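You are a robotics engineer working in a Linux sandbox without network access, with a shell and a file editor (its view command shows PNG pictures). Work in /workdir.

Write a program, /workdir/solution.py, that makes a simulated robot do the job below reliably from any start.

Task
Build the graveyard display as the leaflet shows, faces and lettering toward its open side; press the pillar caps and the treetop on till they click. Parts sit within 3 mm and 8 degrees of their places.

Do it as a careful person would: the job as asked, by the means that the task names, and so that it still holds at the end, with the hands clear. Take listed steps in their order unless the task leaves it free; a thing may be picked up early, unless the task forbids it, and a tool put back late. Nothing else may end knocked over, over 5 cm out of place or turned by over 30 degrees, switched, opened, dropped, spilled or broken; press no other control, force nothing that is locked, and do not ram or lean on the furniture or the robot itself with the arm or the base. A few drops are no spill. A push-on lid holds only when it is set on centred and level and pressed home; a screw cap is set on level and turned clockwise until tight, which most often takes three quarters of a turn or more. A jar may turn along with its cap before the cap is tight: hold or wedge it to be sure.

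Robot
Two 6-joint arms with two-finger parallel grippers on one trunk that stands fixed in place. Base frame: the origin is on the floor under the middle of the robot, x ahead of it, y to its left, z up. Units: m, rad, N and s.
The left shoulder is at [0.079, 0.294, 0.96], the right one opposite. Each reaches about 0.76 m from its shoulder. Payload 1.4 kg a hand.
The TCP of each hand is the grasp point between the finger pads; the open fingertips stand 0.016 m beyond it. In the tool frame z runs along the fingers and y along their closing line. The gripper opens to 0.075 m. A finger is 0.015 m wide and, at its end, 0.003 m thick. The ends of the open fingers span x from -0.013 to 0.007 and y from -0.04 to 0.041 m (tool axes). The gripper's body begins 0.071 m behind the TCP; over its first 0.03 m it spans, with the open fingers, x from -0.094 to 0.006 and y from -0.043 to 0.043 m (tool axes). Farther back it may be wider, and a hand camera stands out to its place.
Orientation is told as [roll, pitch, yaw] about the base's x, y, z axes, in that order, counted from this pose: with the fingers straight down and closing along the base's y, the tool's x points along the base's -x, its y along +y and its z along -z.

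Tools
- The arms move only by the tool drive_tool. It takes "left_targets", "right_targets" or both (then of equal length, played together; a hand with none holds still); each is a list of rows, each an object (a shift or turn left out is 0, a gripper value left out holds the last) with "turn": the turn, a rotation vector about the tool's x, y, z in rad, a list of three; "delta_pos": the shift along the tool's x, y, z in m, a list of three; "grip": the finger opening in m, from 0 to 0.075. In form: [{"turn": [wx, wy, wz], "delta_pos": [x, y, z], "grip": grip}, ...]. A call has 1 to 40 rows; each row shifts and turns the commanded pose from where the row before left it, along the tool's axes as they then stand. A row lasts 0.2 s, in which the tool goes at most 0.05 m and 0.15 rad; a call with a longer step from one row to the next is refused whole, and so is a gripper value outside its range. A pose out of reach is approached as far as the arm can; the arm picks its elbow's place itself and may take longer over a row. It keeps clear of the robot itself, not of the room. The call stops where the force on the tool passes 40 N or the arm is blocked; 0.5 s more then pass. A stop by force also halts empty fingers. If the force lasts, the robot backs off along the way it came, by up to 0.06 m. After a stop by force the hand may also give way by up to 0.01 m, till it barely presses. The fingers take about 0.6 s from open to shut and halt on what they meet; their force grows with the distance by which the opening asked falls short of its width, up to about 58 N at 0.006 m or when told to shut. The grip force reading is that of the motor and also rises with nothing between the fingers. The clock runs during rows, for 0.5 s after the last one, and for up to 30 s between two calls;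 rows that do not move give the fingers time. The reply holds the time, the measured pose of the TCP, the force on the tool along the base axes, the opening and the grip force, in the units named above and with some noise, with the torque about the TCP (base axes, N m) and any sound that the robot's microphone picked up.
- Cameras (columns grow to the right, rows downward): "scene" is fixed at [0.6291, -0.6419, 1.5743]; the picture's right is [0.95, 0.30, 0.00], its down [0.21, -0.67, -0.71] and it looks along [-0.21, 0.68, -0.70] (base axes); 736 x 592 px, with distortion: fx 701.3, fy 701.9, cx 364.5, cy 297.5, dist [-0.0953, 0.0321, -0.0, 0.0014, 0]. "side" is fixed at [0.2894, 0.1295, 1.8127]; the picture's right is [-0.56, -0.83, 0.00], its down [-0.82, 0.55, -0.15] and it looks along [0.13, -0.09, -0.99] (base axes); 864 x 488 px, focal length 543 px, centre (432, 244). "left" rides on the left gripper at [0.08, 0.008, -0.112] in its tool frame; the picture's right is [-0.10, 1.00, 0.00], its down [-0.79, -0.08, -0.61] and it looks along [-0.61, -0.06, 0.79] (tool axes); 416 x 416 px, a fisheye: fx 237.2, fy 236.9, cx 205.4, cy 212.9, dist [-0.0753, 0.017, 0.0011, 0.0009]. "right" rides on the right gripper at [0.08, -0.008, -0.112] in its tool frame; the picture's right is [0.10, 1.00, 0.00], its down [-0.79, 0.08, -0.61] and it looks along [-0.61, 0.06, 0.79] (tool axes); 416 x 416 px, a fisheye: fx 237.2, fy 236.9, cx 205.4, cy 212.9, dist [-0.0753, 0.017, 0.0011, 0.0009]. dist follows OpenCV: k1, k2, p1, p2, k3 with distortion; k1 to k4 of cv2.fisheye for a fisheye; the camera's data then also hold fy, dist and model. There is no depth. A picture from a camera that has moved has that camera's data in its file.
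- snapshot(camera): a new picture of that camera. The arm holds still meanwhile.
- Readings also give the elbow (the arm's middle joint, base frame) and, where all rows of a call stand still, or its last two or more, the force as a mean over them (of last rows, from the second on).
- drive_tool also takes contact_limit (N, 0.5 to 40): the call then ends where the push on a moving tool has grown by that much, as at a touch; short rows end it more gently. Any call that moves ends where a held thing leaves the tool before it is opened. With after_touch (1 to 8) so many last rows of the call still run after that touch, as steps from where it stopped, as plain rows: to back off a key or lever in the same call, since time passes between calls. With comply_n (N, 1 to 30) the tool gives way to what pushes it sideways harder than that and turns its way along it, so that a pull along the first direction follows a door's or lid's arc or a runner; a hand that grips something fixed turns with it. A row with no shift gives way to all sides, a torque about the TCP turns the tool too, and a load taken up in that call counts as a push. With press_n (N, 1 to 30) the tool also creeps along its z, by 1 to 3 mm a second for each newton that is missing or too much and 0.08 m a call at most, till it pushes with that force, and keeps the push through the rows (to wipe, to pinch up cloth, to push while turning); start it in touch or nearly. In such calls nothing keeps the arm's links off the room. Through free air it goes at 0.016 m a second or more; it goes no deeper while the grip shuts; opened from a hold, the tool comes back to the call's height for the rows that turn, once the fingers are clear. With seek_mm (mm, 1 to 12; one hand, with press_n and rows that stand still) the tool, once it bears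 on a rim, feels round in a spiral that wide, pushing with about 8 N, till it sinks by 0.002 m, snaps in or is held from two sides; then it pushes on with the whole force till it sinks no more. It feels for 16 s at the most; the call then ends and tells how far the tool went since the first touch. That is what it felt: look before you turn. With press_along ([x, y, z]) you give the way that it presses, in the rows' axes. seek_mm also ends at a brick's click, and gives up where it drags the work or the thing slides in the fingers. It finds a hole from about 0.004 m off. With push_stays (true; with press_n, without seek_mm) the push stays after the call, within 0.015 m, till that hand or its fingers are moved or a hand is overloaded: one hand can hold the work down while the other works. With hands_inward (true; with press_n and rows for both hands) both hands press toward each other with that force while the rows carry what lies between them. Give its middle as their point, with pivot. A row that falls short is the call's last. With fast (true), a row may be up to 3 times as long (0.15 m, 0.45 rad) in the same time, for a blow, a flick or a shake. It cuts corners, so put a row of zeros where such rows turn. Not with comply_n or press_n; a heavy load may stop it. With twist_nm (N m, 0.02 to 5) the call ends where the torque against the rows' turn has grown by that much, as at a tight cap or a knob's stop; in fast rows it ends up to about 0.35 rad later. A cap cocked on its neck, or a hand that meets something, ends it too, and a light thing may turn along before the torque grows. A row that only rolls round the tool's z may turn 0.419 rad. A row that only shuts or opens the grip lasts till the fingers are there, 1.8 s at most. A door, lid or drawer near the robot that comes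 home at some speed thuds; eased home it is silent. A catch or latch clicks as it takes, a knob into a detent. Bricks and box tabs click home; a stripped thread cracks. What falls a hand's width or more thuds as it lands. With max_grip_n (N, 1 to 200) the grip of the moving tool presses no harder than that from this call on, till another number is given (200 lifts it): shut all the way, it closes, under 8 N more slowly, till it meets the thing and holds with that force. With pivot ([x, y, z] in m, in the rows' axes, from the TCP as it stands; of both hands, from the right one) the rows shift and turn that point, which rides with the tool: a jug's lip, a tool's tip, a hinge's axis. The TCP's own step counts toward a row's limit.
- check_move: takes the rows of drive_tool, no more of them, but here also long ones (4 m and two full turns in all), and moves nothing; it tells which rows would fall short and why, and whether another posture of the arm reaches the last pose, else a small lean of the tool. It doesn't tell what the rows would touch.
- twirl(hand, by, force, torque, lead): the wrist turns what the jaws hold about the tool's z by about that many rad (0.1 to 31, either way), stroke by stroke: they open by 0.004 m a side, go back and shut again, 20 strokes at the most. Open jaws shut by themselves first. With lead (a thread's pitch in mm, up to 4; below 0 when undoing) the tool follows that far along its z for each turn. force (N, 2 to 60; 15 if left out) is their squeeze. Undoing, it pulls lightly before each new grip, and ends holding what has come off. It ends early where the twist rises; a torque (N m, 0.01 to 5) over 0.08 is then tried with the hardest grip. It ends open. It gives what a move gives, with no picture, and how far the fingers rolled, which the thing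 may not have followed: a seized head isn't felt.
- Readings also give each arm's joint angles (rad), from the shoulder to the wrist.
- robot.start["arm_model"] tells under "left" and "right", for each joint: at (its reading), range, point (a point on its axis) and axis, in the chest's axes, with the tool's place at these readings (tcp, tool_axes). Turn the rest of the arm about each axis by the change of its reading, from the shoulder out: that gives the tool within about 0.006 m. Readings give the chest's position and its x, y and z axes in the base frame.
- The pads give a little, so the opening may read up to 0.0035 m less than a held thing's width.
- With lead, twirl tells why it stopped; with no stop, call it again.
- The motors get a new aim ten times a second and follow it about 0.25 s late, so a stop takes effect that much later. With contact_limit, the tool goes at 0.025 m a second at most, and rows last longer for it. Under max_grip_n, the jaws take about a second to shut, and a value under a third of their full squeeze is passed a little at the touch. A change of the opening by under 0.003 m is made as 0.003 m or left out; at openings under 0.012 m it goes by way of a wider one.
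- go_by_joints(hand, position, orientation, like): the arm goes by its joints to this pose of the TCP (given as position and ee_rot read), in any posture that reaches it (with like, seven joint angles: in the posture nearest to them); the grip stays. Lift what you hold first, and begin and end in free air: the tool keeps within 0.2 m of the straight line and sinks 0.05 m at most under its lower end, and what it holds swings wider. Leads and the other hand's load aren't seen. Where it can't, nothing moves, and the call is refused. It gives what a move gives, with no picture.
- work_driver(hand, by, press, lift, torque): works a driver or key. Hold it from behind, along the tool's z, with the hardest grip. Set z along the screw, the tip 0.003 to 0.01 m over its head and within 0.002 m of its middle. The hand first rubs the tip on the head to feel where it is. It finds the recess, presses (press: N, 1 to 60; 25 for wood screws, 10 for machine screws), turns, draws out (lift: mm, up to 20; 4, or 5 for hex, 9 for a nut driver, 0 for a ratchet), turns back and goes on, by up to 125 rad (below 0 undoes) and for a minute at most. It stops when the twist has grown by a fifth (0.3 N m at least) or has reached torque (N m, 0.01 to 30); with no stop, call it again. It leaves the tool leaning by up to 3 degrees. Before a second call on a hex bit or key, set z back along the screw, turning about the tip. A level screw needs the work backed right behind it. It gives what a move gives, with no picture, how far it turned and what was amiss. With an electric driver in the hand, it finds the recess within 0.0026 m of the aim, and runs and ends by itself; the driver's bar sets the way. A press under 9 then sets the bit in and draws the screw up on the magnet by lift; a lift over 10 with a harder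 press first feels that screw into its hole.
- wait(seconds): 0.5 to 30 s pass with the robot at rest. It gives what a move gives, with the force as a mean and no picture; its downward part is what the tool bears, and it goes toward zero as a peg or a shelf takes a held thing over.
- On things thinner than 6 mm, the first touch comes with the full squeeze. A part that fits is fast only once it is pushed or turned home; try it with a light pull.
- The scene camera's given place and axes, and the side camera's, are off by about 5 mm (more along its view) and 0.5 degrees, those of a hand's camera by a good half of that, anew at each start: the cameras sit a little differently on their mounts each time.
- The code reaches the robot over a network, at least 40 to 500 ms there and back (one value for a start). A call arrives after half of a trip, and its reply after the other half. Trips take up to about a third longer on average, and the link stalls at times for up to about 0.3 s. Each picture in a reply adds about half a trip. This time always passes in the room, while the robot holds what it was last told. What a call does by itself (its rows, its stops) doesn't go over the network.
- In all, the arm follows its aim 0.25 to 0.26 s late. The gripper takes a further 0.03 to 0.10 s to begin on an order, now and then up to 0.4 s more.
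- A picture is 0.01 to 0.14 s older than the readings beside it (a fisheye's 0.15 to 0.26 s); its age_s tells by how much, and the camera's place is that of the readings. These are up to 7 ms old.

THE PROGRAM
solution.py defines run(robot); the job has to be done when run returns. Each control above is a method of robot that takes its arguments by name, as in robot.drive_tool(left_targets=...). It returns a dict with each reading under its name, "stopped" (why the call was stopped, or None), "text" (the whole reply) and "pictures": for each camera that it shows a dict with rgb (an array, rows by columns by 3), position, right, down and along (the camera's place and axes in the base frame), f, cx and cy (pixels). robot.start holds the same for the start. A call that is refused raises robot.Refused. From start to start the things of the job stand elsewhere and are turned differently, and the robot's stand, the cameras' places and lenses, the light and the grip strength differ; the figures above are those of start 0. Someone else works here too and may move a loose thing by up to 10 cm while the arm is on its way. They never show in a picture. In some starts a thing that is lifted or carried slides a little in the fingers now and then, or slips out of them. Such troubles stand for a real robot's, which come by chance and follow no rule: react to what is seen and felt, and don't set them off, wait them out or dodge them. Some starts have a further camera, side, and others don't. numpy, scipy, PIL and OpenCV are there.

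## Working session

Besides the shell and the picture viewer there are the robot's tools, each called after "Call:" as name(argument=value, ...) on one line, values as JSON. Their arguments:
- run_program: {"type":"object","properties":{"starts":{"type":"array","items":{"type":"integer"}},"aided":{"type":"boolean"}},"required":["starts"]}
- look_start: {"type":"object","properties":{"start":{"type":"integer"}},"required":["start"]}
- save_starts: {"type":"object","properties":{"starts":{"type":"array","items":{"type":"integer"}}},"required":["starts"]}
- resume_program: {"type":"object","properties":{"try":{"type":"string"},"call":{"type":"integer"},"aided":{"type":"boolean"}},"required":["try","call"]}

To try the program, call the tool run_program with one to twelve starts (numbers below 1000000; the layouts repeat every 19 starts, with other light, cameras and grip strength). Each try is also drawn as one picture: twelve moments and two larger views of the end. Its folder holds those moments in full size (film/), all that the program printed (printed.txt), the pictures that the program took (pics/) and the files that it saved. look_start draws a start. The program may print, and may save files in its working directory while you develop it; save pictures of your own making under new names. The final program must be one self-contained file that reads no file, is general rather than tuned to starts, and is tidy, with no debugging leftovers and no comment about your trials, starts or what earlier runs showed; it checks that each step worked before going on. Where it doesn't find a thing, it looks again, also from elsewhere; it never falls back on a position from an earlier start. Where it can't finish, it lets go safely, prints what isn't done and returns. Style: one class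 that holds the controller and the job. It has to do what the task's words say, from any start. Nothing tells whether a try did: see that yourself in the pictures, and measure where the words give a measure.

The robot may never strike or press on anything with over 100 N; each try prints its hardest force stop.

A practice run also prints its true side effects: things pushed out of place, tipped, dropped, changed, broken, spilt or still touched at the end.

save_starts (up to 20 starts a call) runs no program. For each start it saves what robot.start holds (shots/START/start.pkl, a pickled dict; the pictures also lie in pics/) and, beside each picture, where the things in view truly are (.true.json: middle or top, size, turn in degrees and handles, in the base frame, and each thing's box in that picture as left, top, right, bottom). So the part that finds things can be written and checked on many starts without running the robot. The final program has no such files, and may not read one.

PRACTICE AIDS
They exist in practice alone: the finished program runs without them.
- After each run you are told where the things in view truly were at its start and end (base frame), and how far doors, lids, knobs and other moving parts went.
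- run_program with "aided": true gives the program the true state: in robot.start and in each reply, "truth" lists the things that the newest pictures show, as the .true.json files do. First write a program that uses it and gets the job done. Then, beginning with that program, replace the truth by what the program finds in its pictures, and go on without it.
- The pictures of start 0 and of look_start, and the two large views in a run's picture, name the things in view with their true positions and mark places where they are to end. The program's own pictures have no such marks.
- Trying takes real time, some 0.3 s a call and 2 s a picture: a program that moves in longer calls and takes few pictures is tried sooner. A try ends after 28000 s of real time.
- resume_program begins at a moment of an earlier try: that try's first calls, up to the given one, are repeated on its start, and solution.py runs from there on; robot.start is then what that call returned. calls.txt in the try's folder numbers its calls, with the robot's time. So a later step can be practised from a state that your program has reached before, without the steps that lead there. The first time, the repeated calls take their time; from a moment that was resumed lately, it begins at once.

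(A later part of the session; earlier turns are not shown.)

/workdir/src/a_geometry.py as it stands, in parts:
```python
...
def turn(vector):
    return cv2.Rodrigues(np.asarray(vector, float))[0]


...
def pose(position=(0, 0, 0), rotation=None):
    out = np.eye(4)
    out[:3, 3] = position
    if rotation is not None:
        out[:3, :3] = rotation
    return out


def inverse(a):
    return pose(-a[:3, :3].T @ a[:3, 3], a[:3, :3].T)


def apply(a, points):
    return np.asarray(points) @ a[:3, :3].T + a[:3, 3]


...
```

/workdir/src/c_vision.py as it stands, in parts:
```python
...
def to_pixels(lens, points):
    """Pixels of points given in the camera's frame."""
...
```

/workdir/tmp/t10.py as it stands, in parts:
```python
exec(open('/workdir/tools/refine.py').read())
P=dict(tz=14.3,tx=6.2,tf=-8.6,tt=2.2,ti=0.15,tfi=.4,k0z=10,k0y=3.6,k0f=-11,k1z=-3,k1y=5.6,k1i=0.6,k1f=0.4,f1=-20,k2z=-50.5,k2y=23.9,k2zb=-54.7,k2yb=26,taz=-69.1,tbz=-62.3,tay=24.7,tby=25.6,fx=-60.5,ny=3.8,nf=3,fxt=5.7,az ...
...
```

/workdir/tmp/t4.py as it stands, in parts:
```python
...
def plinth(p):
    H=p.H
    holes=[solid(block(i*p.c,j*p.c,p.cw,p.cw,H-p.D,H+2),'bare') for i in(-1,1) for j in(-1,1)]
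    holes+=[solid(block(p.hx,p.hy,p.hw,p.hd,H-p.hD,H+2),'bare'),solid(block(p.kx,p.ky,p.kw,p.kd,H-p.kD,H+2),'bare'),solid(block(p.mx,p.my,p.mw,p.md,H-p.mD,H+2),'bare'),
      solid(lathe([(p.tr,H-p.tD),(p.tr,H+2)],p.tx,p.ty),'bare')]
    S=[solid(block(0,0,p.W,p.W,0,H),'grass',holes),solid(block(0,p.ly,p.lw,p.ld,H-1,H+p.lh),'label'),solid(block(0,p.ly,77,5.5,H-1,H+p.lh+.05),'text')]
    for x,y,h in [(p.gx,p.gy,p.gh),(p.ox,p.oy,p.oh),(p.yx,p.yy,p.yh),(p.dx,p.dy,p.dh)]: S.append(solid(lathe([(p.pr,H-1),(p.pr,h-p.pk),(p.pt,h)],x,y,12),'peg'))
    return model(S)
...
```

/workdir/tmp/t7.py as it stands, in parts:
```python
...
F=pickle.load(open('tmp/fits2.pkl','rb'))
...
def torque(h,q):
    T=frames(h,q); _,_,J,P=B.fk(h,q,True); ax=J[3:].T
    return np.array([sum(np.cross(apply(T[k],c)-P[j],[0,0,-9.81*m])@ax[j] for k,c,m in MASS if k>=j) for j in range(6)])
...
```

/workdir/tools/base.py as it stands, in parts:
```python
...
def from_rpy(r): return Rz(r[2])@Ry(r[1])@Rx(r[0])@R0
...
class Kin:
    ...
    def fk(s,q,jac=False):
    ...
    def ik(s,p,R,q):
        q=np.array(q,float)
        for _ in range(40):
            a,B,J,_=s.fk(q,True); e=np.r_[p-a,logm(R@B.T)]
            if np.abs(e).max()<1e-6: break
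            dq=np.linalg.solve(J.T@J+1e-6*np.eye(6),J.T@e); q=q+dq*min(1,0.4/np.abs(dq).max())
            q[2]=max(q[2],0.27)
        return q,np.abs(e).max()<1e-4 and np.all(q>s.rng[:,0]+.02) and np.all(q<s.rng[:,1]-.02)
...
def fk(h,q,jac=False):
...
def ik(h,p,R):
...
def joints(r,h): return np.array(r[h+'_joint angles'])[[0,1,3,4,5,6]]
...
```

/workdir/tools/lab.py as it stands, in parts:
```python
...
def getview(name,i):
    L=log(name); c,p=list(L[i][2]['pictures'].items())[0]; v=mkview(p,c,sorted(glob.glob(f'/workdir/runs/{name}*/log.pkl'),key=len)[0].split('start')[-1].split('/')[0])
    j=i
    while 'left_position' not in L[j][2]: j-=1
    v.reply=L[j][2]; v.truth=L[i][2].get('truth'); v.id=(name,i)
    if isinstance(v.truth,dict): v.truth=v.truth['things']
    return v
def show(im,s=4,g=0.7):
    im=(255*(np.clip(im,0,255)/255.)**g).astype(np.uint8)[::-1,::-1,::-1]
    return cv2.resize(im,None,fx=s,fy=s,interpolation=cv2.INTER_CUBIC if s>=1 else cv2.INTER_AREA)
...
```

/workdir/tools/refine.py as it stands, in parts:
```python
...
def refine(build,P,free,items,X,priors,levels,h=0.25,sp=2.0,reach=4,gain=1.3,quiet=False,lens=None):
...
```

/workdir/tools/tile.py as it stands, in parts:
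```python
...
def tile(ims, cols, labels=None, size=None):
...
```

View /workdir/start0/pics/000_scene.png

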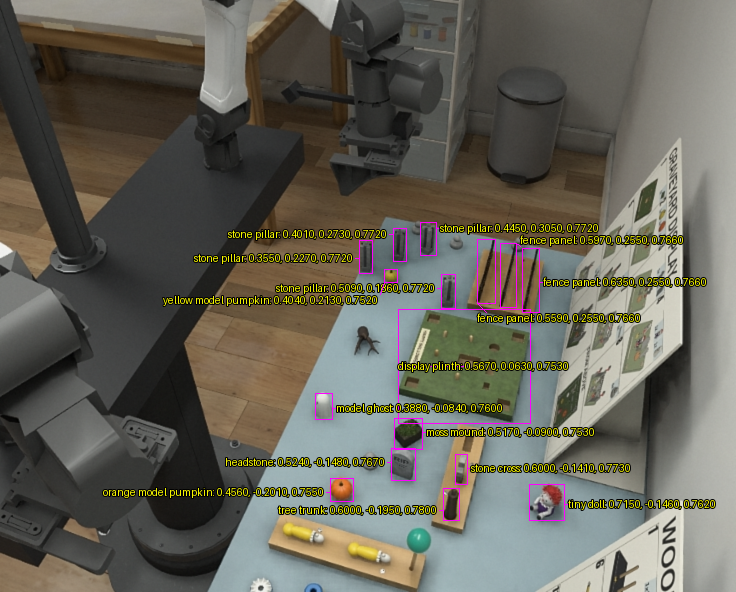

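View /workdir/start0/pics/000_side.png

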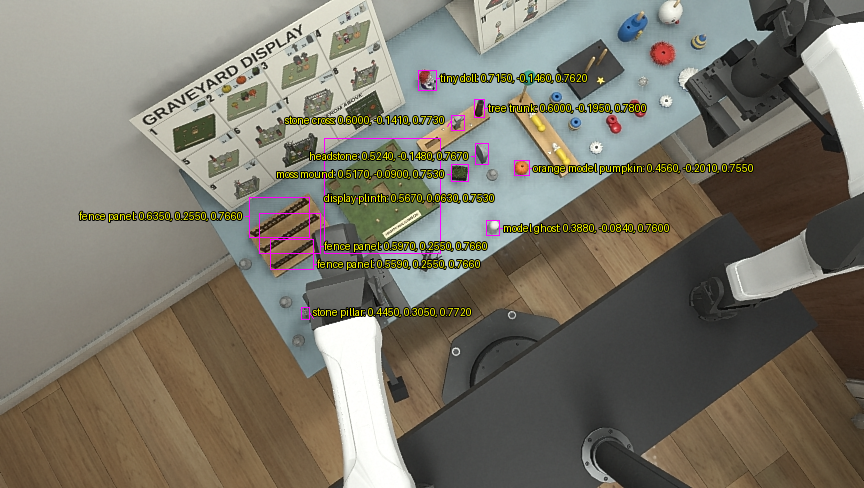

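```bash
cd /workdir; ls tmp runs shots/1 shots/1/pics; cat > tmp/lay.py <<'E'
import json,glob,numpy as np,cv2
W=1500;H=1200
im=np.full((4*300,5*380,3),255,np.uint8)
col={'plinth':(60,140,60),'fence':(0,0,0),'pillar':(130,130,130),'cross':(200,0,200),'trunk':(30,60,120),'headstone':(200,100,0),'mound':(0,80,0),'orange':(0,128,255),'yellow':(0,210,210),'ghost':(255,200,200),'doll':(0,0,255)}
for s in range(19):
    things={}
    for f in glob.glob(f'shots/{s}/pics/*.true.json'):
        d=json.load(open(f)); d=d['things'] if isinstance(d,dict) else d
        for t in d: things[(t['name'],tuple(np.round(t.get('centre',t.get('middle',[0,0,0])),2)))]=t
    ox,oy=(s%5)*380,(s//5)*300
    P=lambda x,y:(int(ox+200-y*400),int(oy+295-(x-.2)*430))
    for h in(.3,-.3):
        for r in(.53,.66): 
            pts=np.array([P(.06+r*np.cos(a),h+r*np.sin(a)) for a in np.linspace(-1.2,1.2,60)]); pts=pts[(pts[:,0]>ox)&(pts[:,0]<ox+380)]
            cv2.polylines(im,[pts],False,(220,220,220),1)
    for (n,_),t in things.items():
        c=t['centre']; sz=t['size']; a=np.radians(t['yaw']); R=np.array([[np.cos(a),-np.sin(a)],[np.sin(a),np.cos(a)]])
        k=[k for k in col if k in n][0]
        pts=np.array([P(*(c[:2]+R@[i*sz[0]/2,j*sz[1]/2])) for i,j in((-1,-1),(-1,1),(1,1),(1,-1))])
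        cv2.fillPoly(im,[pts],col[k])
    cv2.putText(im,str(s),(ox+5,oy+20),0,.7,(0,0,0),2); cv2.rectangle(im,(ox,oy),(ox+380,oy+300),(0,0,0),1)
cv2.imwrite('tmp/a.png',im)
E
python tmp/lay.py
```

```text
runs:
002_start1
004_start13
005_start13
006_start13
007_start13
008_start12
008_start13
009_start0
010_start0
011_start0
011_start12
011_start3
011_start5
012_start1
012_start12
012_start3
012_start4
012_start6
012_start8

shots/1:
pics
start.pkl

shots/1/pics:
000_left.json
000_left.png
000_left.true.json
000_right.json
000_right.png
000_right.true.json
000_scene.json
000_scene.png
000_scene.true.json
000_side.json
000_side.png
000_side.true.json

tmp:
a.png
b.png
cal.py
e1.py
e2.py
fits.pkl
fits2.pkl
hand.pkl
hand.py
hand2.pkl
lenses.pkl
mounts.pkl
plinth.pkl
rect.py
shape_doll.pkl
shape_ghost.pkl
shape_headstone.pkl
shape_mound.pkl
shape_orange.pkl
shape_pillar.pkl
shape_yellow.pkl
shapes.py
t1.py
t10.py
t11.py
t2.py
t3.py
t4.py
t5.py
t6.py
t7.py
t8.py
t9.py
v.py
v2.py
```

View /workdir/tmp/a.png

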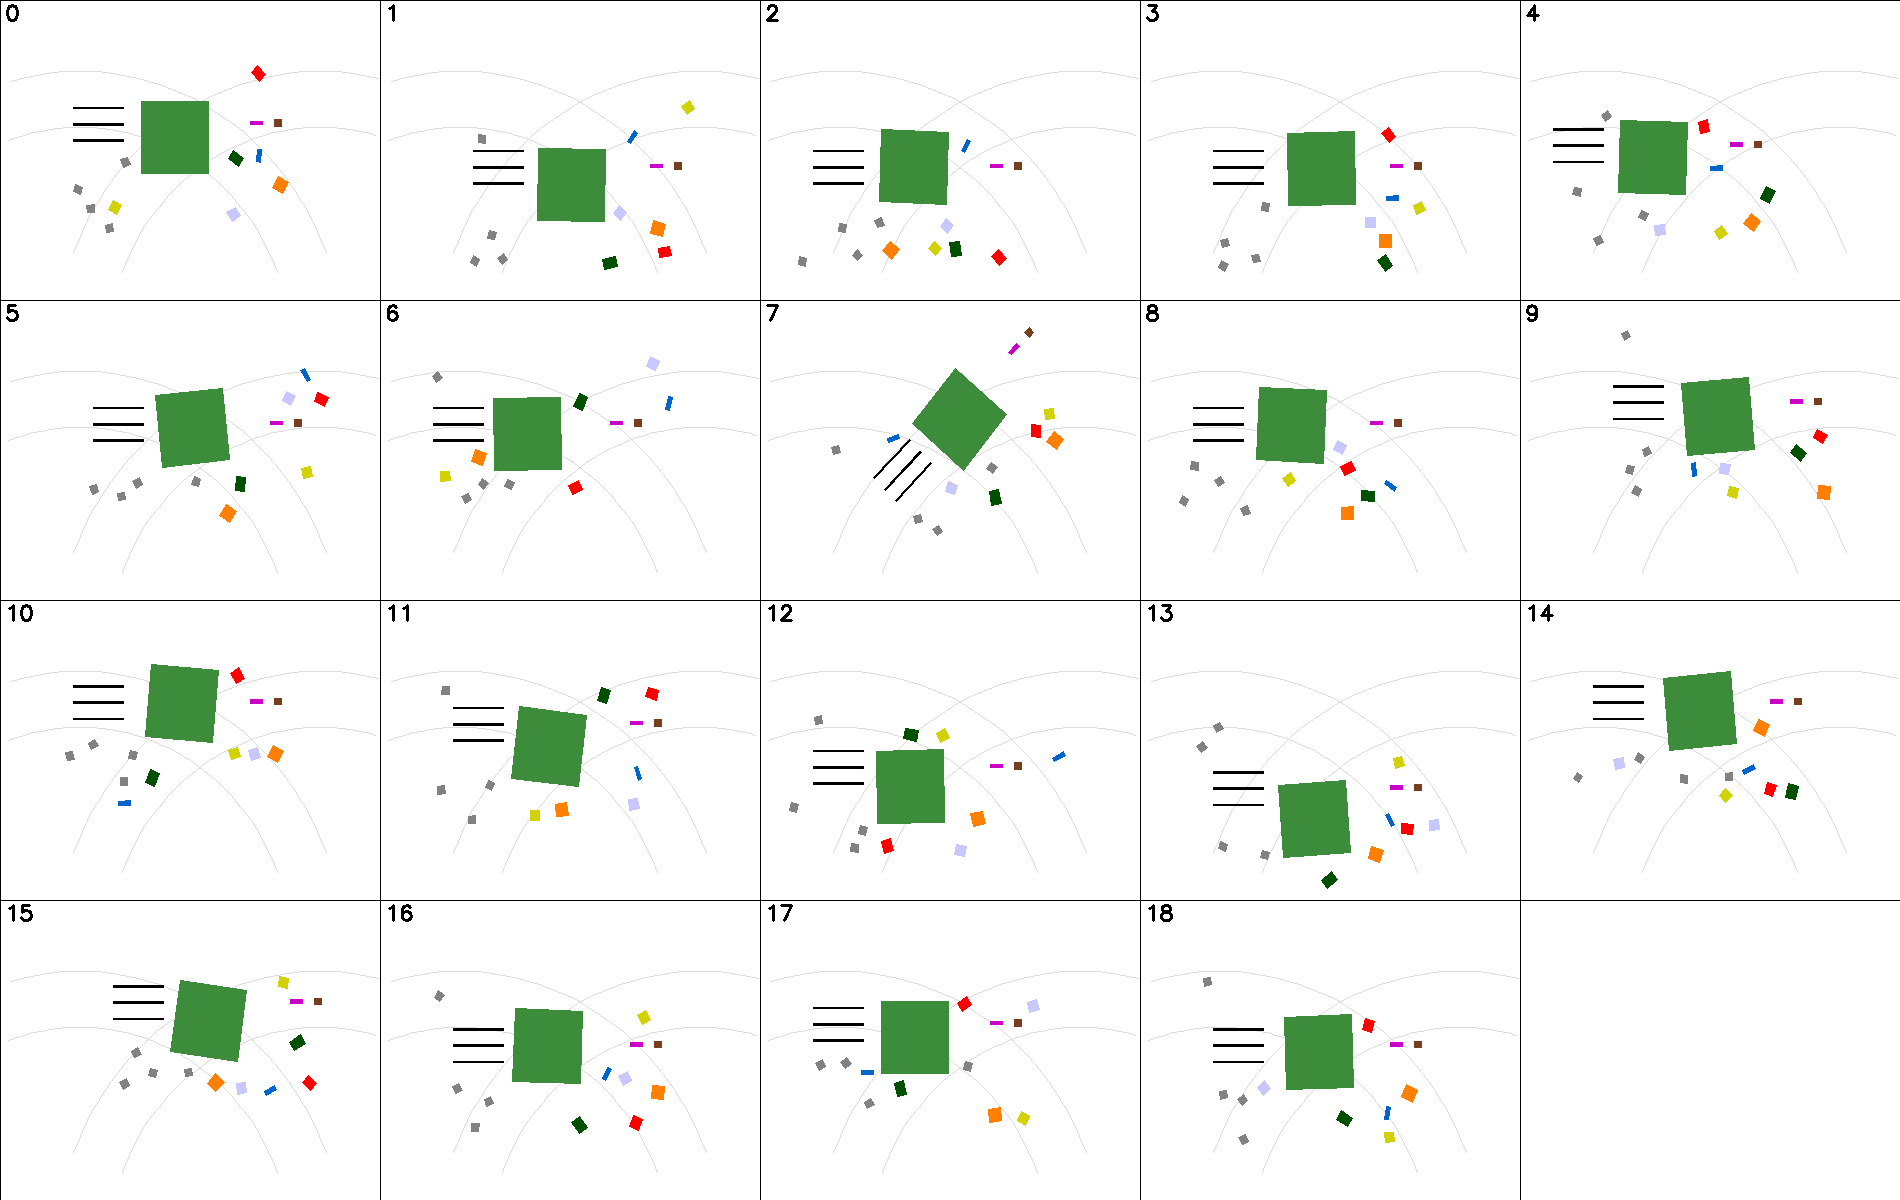

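```bash
cd /workdir; time python tmp/t11.py rack stand 2>&1 | tail -20
```

```text
rack [np.float64(0.299), np.float64(0.315), np.float64(0.321), np.float64(0.336), np.float64(0.364)]

RL=142.62, RD=107.45, RH=14.62, SL=128.77, SW=6.08, gap=38.31, L=125.17, pw=5.62, d=2.67, h=43.93, rd=4.95, r0=30.30, r1=32.77, sp=9.83, kw=1.90, kz=39.19, tw=3.86, kt=44.00
   pose-truth [[0.6, 1.1, 0.5], [0.3, 1.5, 0.3], [-0.3, 0.9, 0.4], [0.1, 0.5, 0.3], [2.5, 1.0, -0.4]]
stand [np.float64(0.312), np.float64(0.313), np.float64(0.323), np.float64(0.325), np.float64(0.366)]

x=-7.51, RL=155.86, RD=39.92, RH=12.97, hx=-59.37, hw=31.36, hd=11.01, cw=15.99, cd=8.00, tr=8.68, tx=54.34, w=11.81, d=8.47, h=57.13, aw=27.89, a0=37.10, a1=45.86, T_r0=7.44, T_z0=13.64, T_r1=6.00, T_z1=59.83, T_r2=5.99, T_z2=61.39, T_r=2.81, T_k=2.96, T_rt=0.62, T_top=71.24
   pose-truth [[0.3, 0.3, 0.4], [0.7, 0.8, 0.5], [1.6, 0.6, 0.3], [1.3, 0.2, -0.0], [-1.3, 0.7, 0.1]]
real	1m1.643s
user	1m51.205s
sys	0m2.625s
```

View /workdir/tmp/a.png

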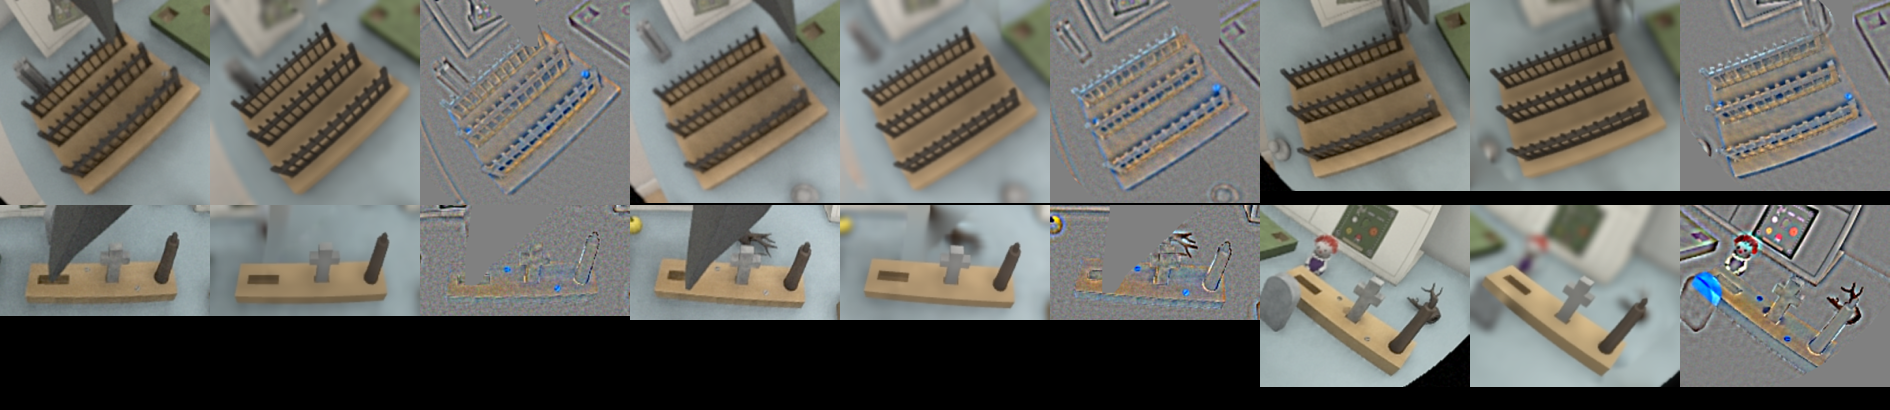

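```bash
cd /workdir; cat tmp/v.py; cat > tmp/v3.py <<'E'
exec(open('/workdir/tools/refine.py').read())
ims=[]
for n,idx in (('009_start0',[5,7,9,11,15,17]),('010_start0',[19,22,26])):
    for i in idx:
        v=getview(n,i); c=to_pixels(v.lens,apply(inverse(v.pose),[.402,.063,.75]))
        x,y=c.astype(int); x=np.clip(x,60,356); y=np.clip(y,60,356)
        im=show(v.image[y-60:y+60,x-60:x+60],4,.5); cv2.putText(im,f'{n[:3]} {i}',(5,20),0,.6,(0,0,255),2); ims.append(im)
cv2.imwrite('tmp/a.png',tile(ims,3))
E
python tmp/v3.py
```

```text
exec(open('/workdir/tools/lab.py').read())
def crop(n,i,X,r,s=300):
    v=getview(n,i); c=apply(inverse(v.pose),X); u,w=to_pixels(v.lens,c); r=int(r*1e-3*v.lens.fx/norm(c))
    im=cv2.getRectSubPix(v.image,(2*r,2*r),(float(u),float(w))); return show(im,s/(2*r),.65)
L=log('006'); T={}
for t in L[-1][2]['truth']+L[0][2]['truth']: T.setdefault(t['name'],[]).append(t['centre'])
def best(n,X,k):
    o=[]
    for i,(c,a,r) in enumerate(log(n)):
        if c=='snapshot' and a['camera'] in('left','right'):
            v=getview(n,i); c=apply(inverse(v.pose),X); u,w=to_pixels(v.lens,c)
            if 50<u<366 and 40<w<270: o.append((norm(c),i))
    return [i for d,i in sorted(o)[:k]]
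ims=[];lab=[]
for name in sys.argv[1:]:
    X=np.array([T[k][0] for k in T if name in k][0]); 
    for i in best('006',X,6): ims.append(crop('006',i,X,42)); lab.append(i)
cv2.imwrite('tmp/b.png',tile(ims,6,lab))
```

View /workdir/tmp/a.png

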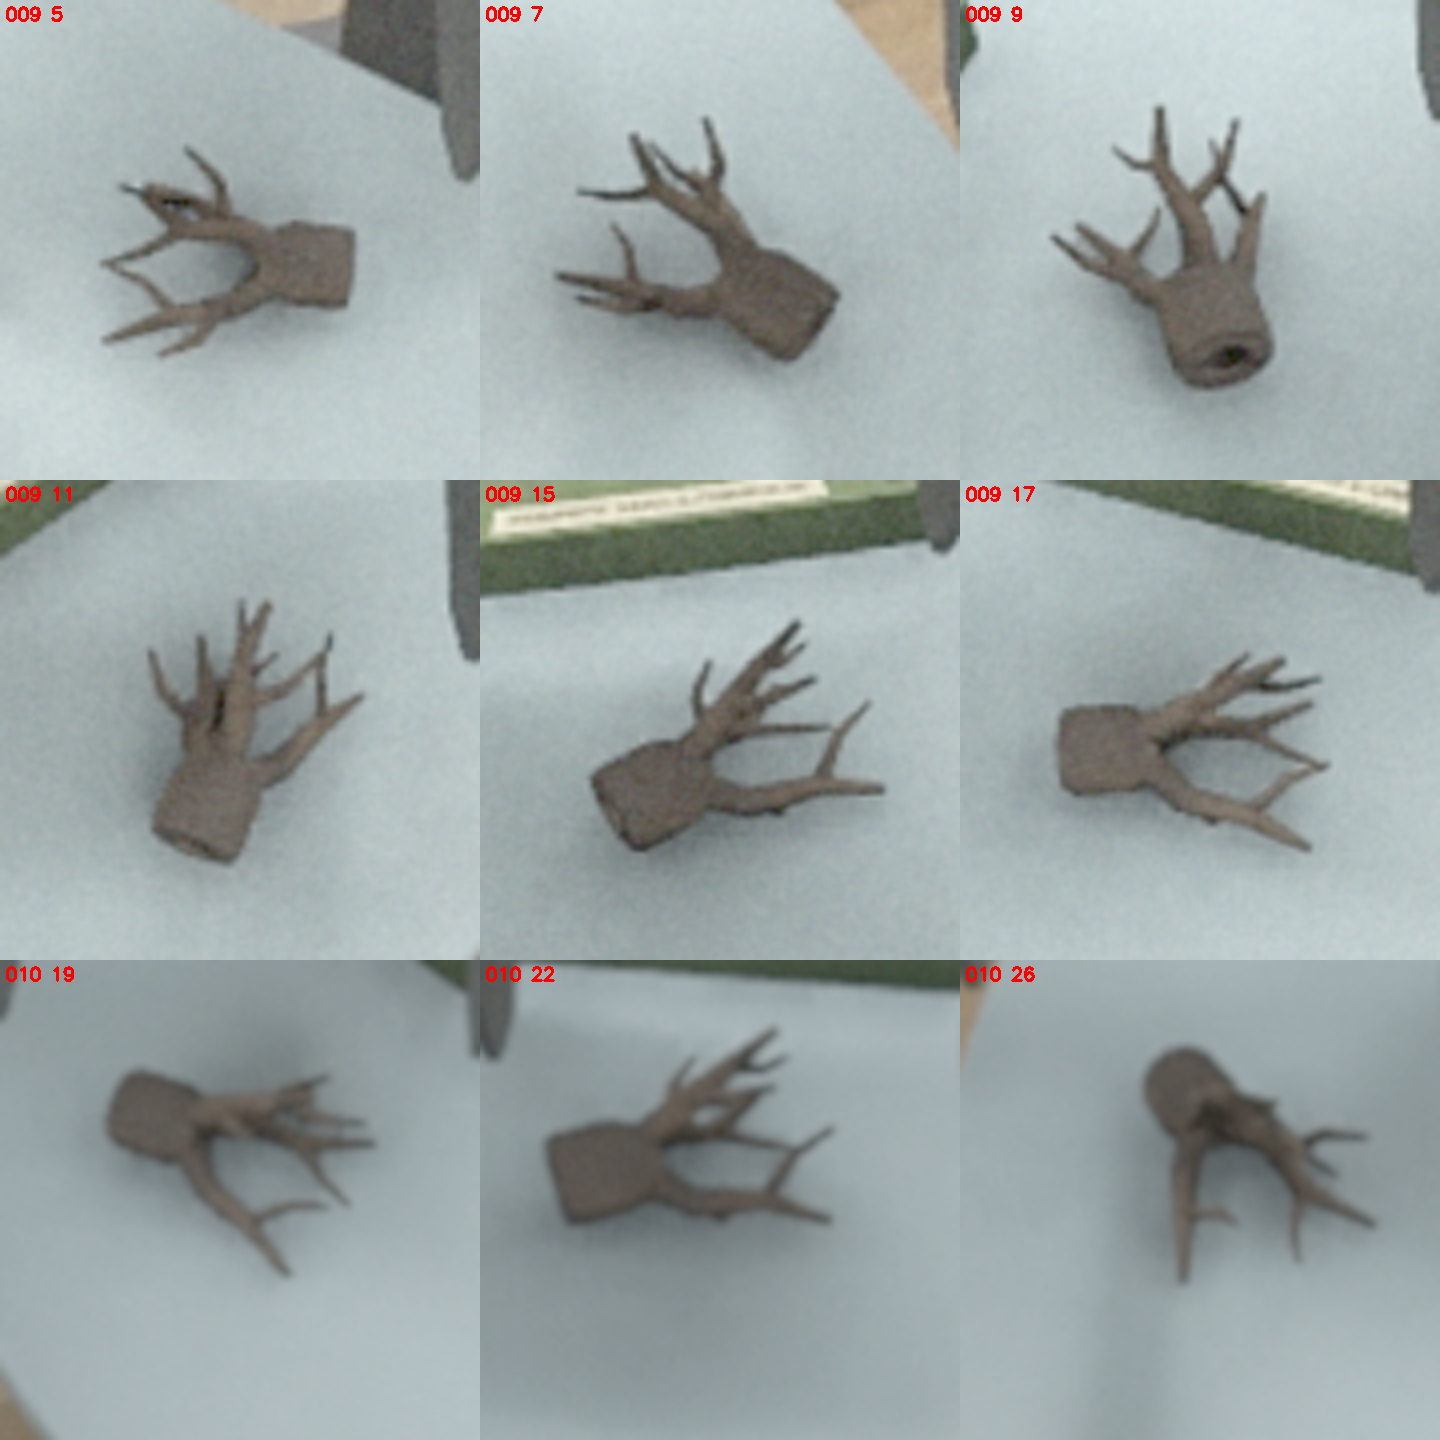

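```bash
cd /workdir; cat tmp/e2.py; cat > tmp/t12.py <<'E'
exec(open('/workdir/tmp/t7.py').read().split("def free6")[0])
for st in ['1','3','4','6','8','12']:
  L=log('012_start'+st)
  for h in('left','right'):
    T=pose(L[0][2][h+'_position'],B.from_rpy(L[0][2][h+'_ee_rot'])); R=[]; last=np.zeros(6); qc=B.ik(h,T[:3,3],T[:3,:3])[0]; ext=qc.copy()
    for n,(c,a,r) in enumerate(L):
        if c=='go_by_joints' and a['hand']==h: T=pose(a['position'],B.from_rpy(a['orientation'])); qc=B.ik(h,T[:3,3],T[:3,:3])[0]; last[:]=0
        if c=='drive_tool' and h+'_targets' in a:
            q0=qc
            for row in a[h+'_targets']: T=T@pose(row.get('delta_pos',(0,0,0)),turn(row.get('turn',(0,0,0))))
            qc=B.ik(h,T[:3,3],T[:3,:3])[0]; d=qc-q0
            q=B.joints(r,h)
            if 'out of reach' in r['text'] or r['stopped']: print('desync',n)
            R.append((q-qc,torque(h,q),d,n,np.r_[r[h+'_ft_force']]))
    E=np.array([r[0] for r in R]); TAU=np.array([r[1] for r in R]); D=np.array([r[2] for r in R]); N=np.array([r[3] for r in R],float); N=(N-N[0])/np.ptp(N)
    out=[]
    for j in range(6):
        m=np.abs(D[:,j])>.05; A=np.c_[np.ones(m.sum()),N[m],TAU[m,j],np.sign(D[m,j])]
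        x=np.linalg.solve(A.T@A+1e-3*np.eye(4),A.T@E[m,j]); out.append(f'[{x[0]*1e3:.0f} {x[1]*1e3:.0f} t{x[2]*1e3:.1f} d{x[3]*1e3:.1f} ~{np.std(E[m,j]-A@x)*1e3:.1f}]')
    print(st,h[0],*out)
  _logs.clear()
print(TAU.min(0),TAU.max(0))
E
python tmp/t12.py; python - <<'E'
import pickle
L=pickle.load(open('/workdir/runs/012_start1/log.pkl','rb'))
print(L[20][0],L[20][2]['text'] if 'text' in L[20][2] else ''); print(L[21][0],L[21][2]['text']); print(L[21][2].keys()); print({k:v for k,v in L[0][2]['pictures']['left'].items() if k!='rgb'})
E
```

```text
def run(robot):
    d=Dev2(robot); rng=np.random.default_rng(1)
    T=robot.start['truth']; T=T['things'] if isinstance(T,dict) else T
    c=np.array([t for t in T if 'plinth' in t['name']][0]['centre'])
    try:
        park={'left':[0.28,0.45,0.98],'right':[0.28,-0.45,0.98]}
        for h in park: d.pgo(h,park[h],orient(0,15))
        for h in ('left','right'):
            for g in (0.075,0.06,0.045,0.03,0.015,0.006):
                if True:
                    if g==0.075: d.pgo(h,[0.36,0.2 if h=="left" else -0.2,1.03],orient(0,85))
                    d.call('drive_tool',**{h+'_targets':[{'grip':g},{}]}); d.snap(h)
            d.call('drive_tool',**{h+'_targets':[{'grip':0.075}]})
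            n=0
            while n<36:
                a=np.degrees(np.arctan2(c[1]-(.3 if h=='left' else -.3),c[0]-.06))
                ps=a+rng.uniform(-70,70); R=orient(ps,rng.uniform(-10,45))@Rx(np.radians(rng.uniform(-20,20)))
                p=np.r_[c[:2]+rng.uniform([-.2,-.14],[0.0,.14]),rng.uniform(.85,.93)]
                q,m=ik(h,p,R); cp=cam_pos(h,p,R); v=c-cp
                if m<0.08 or cp[0]<0.22 or cp[2]<0.88 or (R@[-.61,0,.79])@v/np.linalg.norm(v)<0.9 or (R@[-.79,0,-.61])@v/np.linalg.norm(v)>0.12: continue
                if np.abs(q-ik(h,*d.cmd[h])[0]).max()>1.2 and n: continue
                d.jgo(h,q,hold=3); d.snap(h); n+=1
                if n%6==0:
                    for k in range(2):
                        d.jgo(h,q+rng.choice([-1,1],6)*0.025,hold=3); d.snap(h)
            d.pgo(h,[0.33,0.2 if h=='left' else -0.2,0.96],orient(0,20)); d.pgo(h,park[h],orient(0,15))
    finally: d.save()
1 l [-0 4 t0.0 d-2.6 ~2.4] [-12 7 t1.3 d-15.2 ~4.5] [31 -13 t-5.6 d-7.9 ~9.3] [-4 9 t5.0 d-7.2 ~5.6] [0 3 t-11.8 d-11.4 ~2.6] [1 2 t99.8 d-7.9 ~3.5]
1 r [2 -3 t0.0 d-3.5 ~3.1] [-10 -4 t1.4 d-17.8 ~4.3] [-1 14 t-0.8 d-11.2 ~6.0] [5 -14 t8.1 d-10.7 ~4.8] [2 -3 t-0.4 d-7.3 ~2.6] [-0 2 t55.0 d-9.1 ~2.6]
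3 l [-1 3 t0.0 d-4.1 ~2.1] [-3 6 t0.2 d-15.4 ~4.0] [0 -0 t0.1 d-10.3 ~6.8] [2 -3 t-1.5 d-12.0 ~4.6] [0 -1 t0.8 d-7.6 ~2.2] [-1 4 t17.4 d-6.3 ~2.7]
3 r [1 0 t0.0 d-4.3 ~2.2] [-6 2 t0.7 d-15.6 ~3.0] [36 -5 t-6.4 d-8.2 ~7.4] [-4 2 t9.5 d-6.8 ~5.5] [2 -2 t2.1 d-10.6 ~2.8] [3 -4 t-32.5 d-5.7 ~3.2]
4 l [1 -1 t0.0 d-5.0 ~3.7] [-2 -0 t0.3 d-13.6 ~4.4] [44 -5 t-8.1 d-7.5 ~7.0] [-6 7 t4.2 d-8.3 ~6.0] [0 0 t-3.2 d-9.9 ~2.6] [2 -2 t42.2 d-6.6 ~4.4]
4 r [1 1 t0.0 d-5.1 ~2.7] [1 -12 t0.7 d-18.1 ~4.8] [-51 26 t7.7 d-12.6 ~10.1] [4 -8 t-4.1 d-13.1 ~6.2] [1 0 t-1.2 d-11.7 ~2.6] [3 -1 t-19.0 d-7.2 ~2.9]
6 l [-1 -0 t0.0 d-2.9 ~1.9] [-7 5 t0.7 d-14.6 ~3.8] [5 -4 t-0.8 d-8.5 ~5.2] [1 1 t1.5 d-9.2 ~5.2] [-1 -2 t2.0 d-9.4 ~2.5] [2 -5 t-15.1 d-7.3 ~2.6]
6 r [2 -1 t0.0 d-5.0 ~1.9] [-12 -3 t1.5 d-19.3 ~4.5] [11 11 t-2.7 d-11.5 ~7.2] [2 -11 t3.5 d-10.6 ~4.9] [-1 4 t2.4 d-8.6 ~2.1] [-1 -1 t20.2 d-7.8 ~2.6]
8 l [1 -3 t0.0 d-2.5 ~2.4] [-11 1 t1.2 d-14.9 ~4.3] [-6 -2 t2.0 d-10.2 ~6.6] [-0 0 t-2.8 d-8.9 ~5.6] [2 -2 t6.3 d-8.4 ~2.4] [-0 -0 t13.1 d-6.5 ~2.7]
8 r [3 -3 t0.0 d-5.0 ~2.5] [-24 8 t2.3 d-19.3 ~4.6] [-47 -19 t10.7 d-10.9 ~7.6] [-10 15 t5.3 d-8.5 ~7.1] [-1 1 t-0.2 d-8.5 ~2.7] [1 -0 t52.8 d-6.7 ~2.2]
12 l [-2 2 t0.0 d-4.4 ~1.4] [-2 1 t0.3 d-12.3 ~3.0] [9 0 t-1.6 d-8.8 ~3.9] [1 -1 t2.9 d-7.6 ~3.2] [-2 3 t-3.3 d-9.0 ~2.5] [0 -0 t2.4 d-8.1 ~2.7]
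12 r [2 -3 t0.0 d-3.8 ~1.7] [-9 2 t0.9 d-17.3 ~4.3] [1 5 t-0.4 d-10.0 ~7.3] [1 -8 t6.2 d-8.7 ~5.9] [4 -6 t6.3 d-9.6 ~2.1] [3 -4 t18.2 d-7.8 ~2.8]
[ 0.    1.27  4.69  0.01 -0.24 -0.01] [ 0.   11.77  6.06  1.46  0.2   0.01]
snapshot taken
drive_tool t: 29.8
left_position: [0.41, 0.0264, 0.8657]
left_ee_rot: [0.136, -0.583, -0.599]
left_ft_force: [0.0, 0.2, 0.4]
left_mean force: [0.28, -0.02, 0.51]
left_ft_torque: [0.05, 0.01, -0.02]
left_finger_gap: 0.0745
left_grip_force: 0.0
left_joint angles: [0.73, 0.417, 0.0, 1.852, 0.311, 1.777, 0.112]
left_elbow: [0.1549, 0.215, 1.201]
right_position: [0.2799, -0.449, 0.9799]
right_ee_rot: [0.005, -0.243, -0.007]
right_ft_force: [0.7, -0.5, 0.3]
right_mean force: [0.61, -0.62, 0.12]
right_ft_torque: [0.01, 0.03, -0.01]
right_finger_gap: 0.075
right_grip_force: 0.1
right_joint angles: [-0.592, -0.072, 0.0, 1.878, 1.134, 1.433, -0.571]
right_elbow: [0.061, -0.3011, 1.2229]
left joints allow a turn about the tool's z of: [2.269, -1.92]
chest position: [-0.0001, -0.0, 0.96]
chest axes: [[1.0, 0.0, 0.0], [0.0, 1.0, 0.0], [0.0, 0.0, 1.0]]
dict_keys(['stopped', 'text', 't', 'left_position', 'left_ee_rot', 'left_ft_force', 'left_mean force', 'left_ft_torque', 'left_finger_gap', 'left_grip_force', 'left_joint angles', 'left_elbow', 'right_position', 'right_ee_rot', 'right_ft_force', 'right_mean force', 'right_ft_torque', 'right_finger_gap', 'right_grip_force', 'right_joint angles', 'right_elbow', "left joints allow a turn about the tool's z of", 'chest position', 'chest axes', 'truth', 'pictures'])
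{'position': array([0.2324, 0.1188, 1.0719]), 'right': array([ 0.1047,  0.9944, -0.0101]), 'down': array([ 0.7903, -0.0771,  0.608 ]), 'along': array([ 0.6038, -0.0716, -0.7939]), 'f': 237.2, 'cx': 205.4, 'cy': 212.9, 'fy': 236.9, 'dist': array([-0.0753,  0.017 ,  0.0011,  0.0009]), 'model': 'fisheye', 'age_s': 0.184}
```

```bash
cd /workdir; cat > tmp/t13.py <<'E'
exec(open('/workdir/tmp/t7.py').read().split("def free6")[0])
for st in ['12','6']:
  L=log('012_start'+st)
  for h in('left','right'):
    T=pose(L[0][2][h+'_position'],B.from_rpy(L[0][2][h+'_ee_rot'])); R=[]
    for n,(c,a,r) in enumerate(L):
        if c=='drive_tool' and h+'_targets' in a:
            for row in a[h+'_targets']: T=T@pose(row.get('delta_pos',(0,0,0)),turn(row.get('turn',(0,0,0))))
            qc=B.ik(h,T[:3,3],T[:3,:3])[0]; q=B.joints(r,h); J=B.fk(h,q,True)[2]
            R.append((q-qc,J.T@np.r_[r.get(h+'_mean force',r[h+'_ft_force']),r[h+'_ft_torque']],np.r_[r[h+'_ft_force']]))
    E=np.array([r[0] for r in R]); TA=np.array([r[1] for r in R]); F=np.array([r[2] for r in R])
    print(st,h,'F sd',F.std(0),'tau sd',TA.std(0),'K',[round(np.polyfit(E[:,j],TA[:,j],1)[0],1) for j in range(6)],'corr',[round(np.corrcoef(E[:,j],TA[:,j])[0,1],2) for j in range(6)])
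  _logs.clear()
print(F[10:30])
E
python tmp/t13.py
```

```text
12 left F sd [1.21 0.88 0.55] tau sd [0.1  0.2  0.53 0.36 0.05 0.04] K [np.float64(8.5), np.float64(-11.6), np.float64(46.6), np.float64(-20.7), np.float64(2.0), np.float64(1.5)] corr [np.float64(0.34), np.float64(-0.64), np.float64(0.86), np.float64(-0.52), np.float64(0.33), np.float64(0.28)]
12 right F sd [1.28 1.36 0.55] tau sd [0.12 0.25 0.57 0.45 0.05 0.05] K [np.float64(8.6), np.float64(-12.6), np.float64(34.0), np.float64(-19.2), np.float64(1.5), np.float64(2.8)] corr [np.float64(0.32), np.float64(-0.71), np.float64(0.73), np.float64(-0.46), np.float64(0.27), np.float64(0.4)]
6 left F sd [1.33 0.77 0.55] tau sd [0.12 0.24 0.55 0.4  0.06 0.05] K [np.float64(12.0), np.float64(-7.9), np.float64(45.6), np.float64(-6.6), np.float64(1.5), np.float64(3.1)] corr [np.float64(0.35), np.float64(-0.42), np.float64(0.76), np.float64(-0.17), np.float64(0.25), np.float64(0.42)]
6 right F sd [1.39 1.43 0.72] tau sd [0.18 0.32 0.69 0.55 0.07 0.07] K [np.float64(15.7), np.float64(-10.8), np.float64(34.7), np.float64(-15.4), np.float64(0.8), np.float64(2.3)] corr [np.float64(0.43), np.float64(-0.56), np.float64(0.67), np.float64(-0.33), np.float64(0.09), np.float64(0.28)]
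[[-1.9 -1.2  0.1]
 [ 1.1  1.2  0.6]
 [ 0.6  0.6 -0.1]
 [ 0.  -2.2  0. ]
 [-1.4 -1.1 -1.4]
 [ 1.4  2.4  0.4]
 [-0.4  0.4  0.1]
 [ 0.   2.1 -0.4]
 [ 0.7  2.  -0.2]
 [-2.1 -1.4 -1.1]
 [-1.8 -1.7 -0.7]
 [ 2.5  1.6 -0.1]
 [-2.  -0.1 -0.5]
 [-2.1 -1.5 -1.1]
 [-0.1  0.9  1.1]
 [-0.1 -0.3  0.1]
 [ 0.8  1.5 -0.4]
 [-2.3 -1.6  0.2]
 [-1.7 -1.9  0.5]
 [-2.8 -1.9 -0.6]]
```

```bash
cd /workdir; python - <<'E'
import pickle,glob
for f in sorted(glob.glob('tmp/shape_*.pkl'))+['tmp/plinth.pkl']: print(f,{k:round(float(v),2) for k,v in pickle.load(open(f,'rb')).items()})
print({k:round(float(v),2) for k,v in pickle.load(open('tmp/hand2.pkl','rb'))[0].items()})
import json,numpy as np
for s in range(19):
    things={}
    for f in glob.glob(f'shots/{s}/pics/*.true.json'):
        d=json.load(open(f)); d=d['things'] if isinstance(d,dict) else d
        for t in d: things[(t['name'],tuple(np.round(t['centre'],2)))]=t
    print(s,[(t['name'].split()[-1],round(min(np.hypot(t['centre'][0]-.06,t['centre'][1]-y) for y in(.3,-.3)),3)) for t in things.values() if min(np.hypot(t['centre'][0]-.06,t['centre'][1]-y) for y in(.3,-.3))>.6])
    if s==3: print({t['name']:(t['size'],t['centre'][2]) for t in things.values()})
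E
```

```text
tmp/shape_doll.pkl {'r0': 11.22, 'r1': 10.0, 'z1': 6.0, 'r2': 9.59, 'z2': 20.54, 'hy': 0.58, 'hz': 30.87, 'hr': 11.35, 'hh': 13.06, 'ry': 3.73, 'rz': 37.31, 'ra': 13.48, 'rb': 11.05, 'rc': 7.94, 'cr': 9.47, 'cz': 20.51, 'a0x': 7.46, 'a0y': -0.46, 'a0z': 19.82, 'a1x': 9.52, 'a1y': -6.74, 'a1z': 9.56, 'ar': 2.76, 'l0x': 4.99, 'l0z': 5.6, 'l1x': 7.54, 'l1y': -14.38, 'l1z': 4.62, 'lr': 2.55, 'sx': 7.83, 'sy': -16.09, 'sz': 5.96, 'sr': 3.48, 'sh': 1.49}
tmp/shape_ghost.pkl {'r0': 11.82, 'r1': 9.72, 'r2': 8.79, 'r3': 6.51, 'r4': 3.46, 'top': 39.08, 'ex': 3.85, 'ey': -8.26, 'ez': 28.9, 'ea': 1.68, 'eb': 2.16, 'my': -9.51, 'mz': 21.9, 'ma': 1.83, 'mb': 2.48}
tmp/shape_headstone.pkl {'w': 30.0, 'd': 9.93, 'h': 54.54, 'z0': 39.71, 'tw': 20.96, 't0': 37.35, 't1': 44.37}
tmp/shape_mound.pkl {'w': 23.73, 'd': 32.0, 'h': 21.53, 'a': 12.06, 'b': 16.14, 'z1': 23.98, 'k': 0.71, 'top': 26.53}
tmp/shape_orange.pkl {'r0': 7.0, 'r1': 11.94, 'r2': 14.37, 'r3': 14.31, 'r4': 11.75, 'r5': 3.5, 'h': 22.74, 's0': 3.82, 's1': 1.66, 'top': 27.55}
tmp/shape_pillar.pkl {'fw': 18.0, 'fh': 10.62, 'w': 17.69, 'h': 57.24, 'sd': 5.08, 'sw': 5.2, 'sz': 11.81, 'r': 4.35, 'r2': 1.89, 'k': 3.05, 'top': 64.3}
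tmp/shape_rack.pkl {'RL': 142.62, 'RD': 107.45, 'RH': 14.62, 'SL': 128.77, 'SW': 6.08, 'gap': 38.31, 'z': 4.0, 'L': 125.17, 'pw': 5.62, 'd': 2.67, 'h': 43.93, 'rd': 4.95, 'r0': 30.3, 'r1': 32.77, 'b0': 4.0, 'b1': 8.0, 'sp': 9.83, 'kw': 1.9, 'kz': 39.19, 'tw': 3.86, 'kt': 44.0}
tmp/shape_stand.pkl {'x': -7.51, 'RL': 155.86, 'RD': 39.92, 'RH': 12.97, 'hx': -59.37, 'hw': 31.36, 'hd': 11.01, 'cw': 15.99, 'cd': 8.0, 'tr': 8.68, 'tx': 54.34, 'w': 11.81, 'd': 8.47, 'h': 57.13, 'aw': 27.89, 'a0': 37.1, 'a1': 45.86, 'T_r0': 7.44, 'T_z0': 13.64, 'T_r1': 6.0, 'T_z1': 59.83, 'T_r2': 5.99, 'T_z2': 61.39, 'T_r': 2.81, 'T_k': 2.96, 'T_rt': 0.62, 'T_top': 71.24}
tmp/shape_yellow.pkl {'r0': 8.2, 'r1': 9.78, 'r2': 11.1, 'r3': 10.86, 'r4': 8.66, 'r5': 5.71, 'h': 17.02, 's0': 3.59, 's1': 1.53, 'top': 22.12}
tmp/plinth.pkl {'W': 168.0, 'H': 15.0, 'D': 11.5, 'c': 68.0, 'cw': 18.6, 'hx': 4.0, 'hy': 38.0, 'hw': 31.0, 'hd': 10.8, 'hD': 11.5, 'kx': 42.0, 'ky': 38.0, 'kw': 13.0, 'kd': 8.8, 'kD': 11.5, 'mx': 4.0, 'my': 4.0, 'mw': 25.2, 'md': 33.2, 'mD': 11.5, 'tx': -36.0, 'ty': 36.0, 'tr': 8.5, 'tD': 11.5, 'ly': -74.0, 'lw': 84.3, 'ld': 13.3, 'lh': 0.5, 'gx': -38.0, 'gy': -2.0, 'ox': 41.5, 'oy': -6.0, 'yx': -36.0, 'yy': -42.0, 'dx': 6.0, 'dy': -46.0, 'pr': 2.7, 'gh': 26.6, 'oh': 26.6, 'yh': 26.6, 'dh': 26.6, 'pt': 2.0, 'pk': 1.8}
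{'tz': 15.46, 'tx': 6.28, 'tf': -4.83, 'tt': 2.75, 'ti': 0.32, 'tfi': 0.53, 'k0z': 9.34, 'k0y': 4.49, 'k0f': -10.9, 'k1z': -4.31, 'k1y': 5.26, 'k1i': 0.76, 'k1f': 0.46, 'f1': -20.87, 'k2z': -51.27, 'k2y': 23.96, 'k2zb': -55.08, 'k2yb': 25.78, 'taz': -70.73, 'tbz': -62.7, 'tay': 24.49, 'tby': 25.35, 'fx': -62.54, 'ny': 3.77, 'nf': 3.02, 'fxt': 6.38, 'az': -64.54, 'ay': -34.6, 'ax': 6.95}
0 [('doll', np.float64(0.673))]
1 []
2 []
3 []
{'display plinth': ([0.168, 0.168, 0.027], 0.753), 'stone pillar': ([0.018, 0.018, 0.065], 0.772), 'fence panel': ([0.125, 0.004, 0.044], 0.766), 'headstone': ([0.03, 0.01, 0.055], 0.767), 'stone cross': ([0.028, 0.008, 0.058], 0.773), 'tree trunk': ([0.016, 0.016, 0.071], 0.78), 'moss mound': ([0.024, 0.032, 0.027], 0.753), 'orange model pumpkin': ([0.03, 0.03, 0.029], 0.755), 'yellow model pumpkin': ([0.023, 0.023, 0.024], 0.752), 'model ghost': ([0.024, 0.024, 0.039], 0.76), 'tiny doll': ([0.023, 0.028, 0.045], 0.762)}
4 []
5 [('headstone', np.float64(0.653)), ('ghost', np.float64(0.603))]
6 [('pillar', np.float64(0.649)), ('mound', np.float64(0.66)), ('ghost', np.float64(0.688))]
7 [('plinth', np.float64(0.625)), ('cross', np.float64(0.73)), ('trunk', np.float64(0.761))]
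8 []
9 [('plinth', np.float64(0.629)), ('pillar', np.float64(0.747)), ('panel', np.float64(0.632))]
10 [('plinth', np.float64(0.638)), ('panel', np.float64(0.627)), ('cross', np.float64(0.611)), ('doll', np.float64(0.682))]
11 [('pillar', np.float64(0.617)), ('mound', np.float64(0.65)), ('doll', np.float64(0.62))]
12 []
13 []
14 [('plinth', np.float64(0.621)), ('panel', np.float64(0.627)), ('cross', np.float64(0.611))]
15 [('plinth', np.float64(0.612)), ('panel', np.float64(0.642)), ('panel', np.float64(0.605)), ('pumpkin', np.float64(0.64))]
16 [('pillar', np.float64(0.604))]
17 [('doll', np.float64(0.652))]
18 [('pillar', np.float64(0.637))]
```

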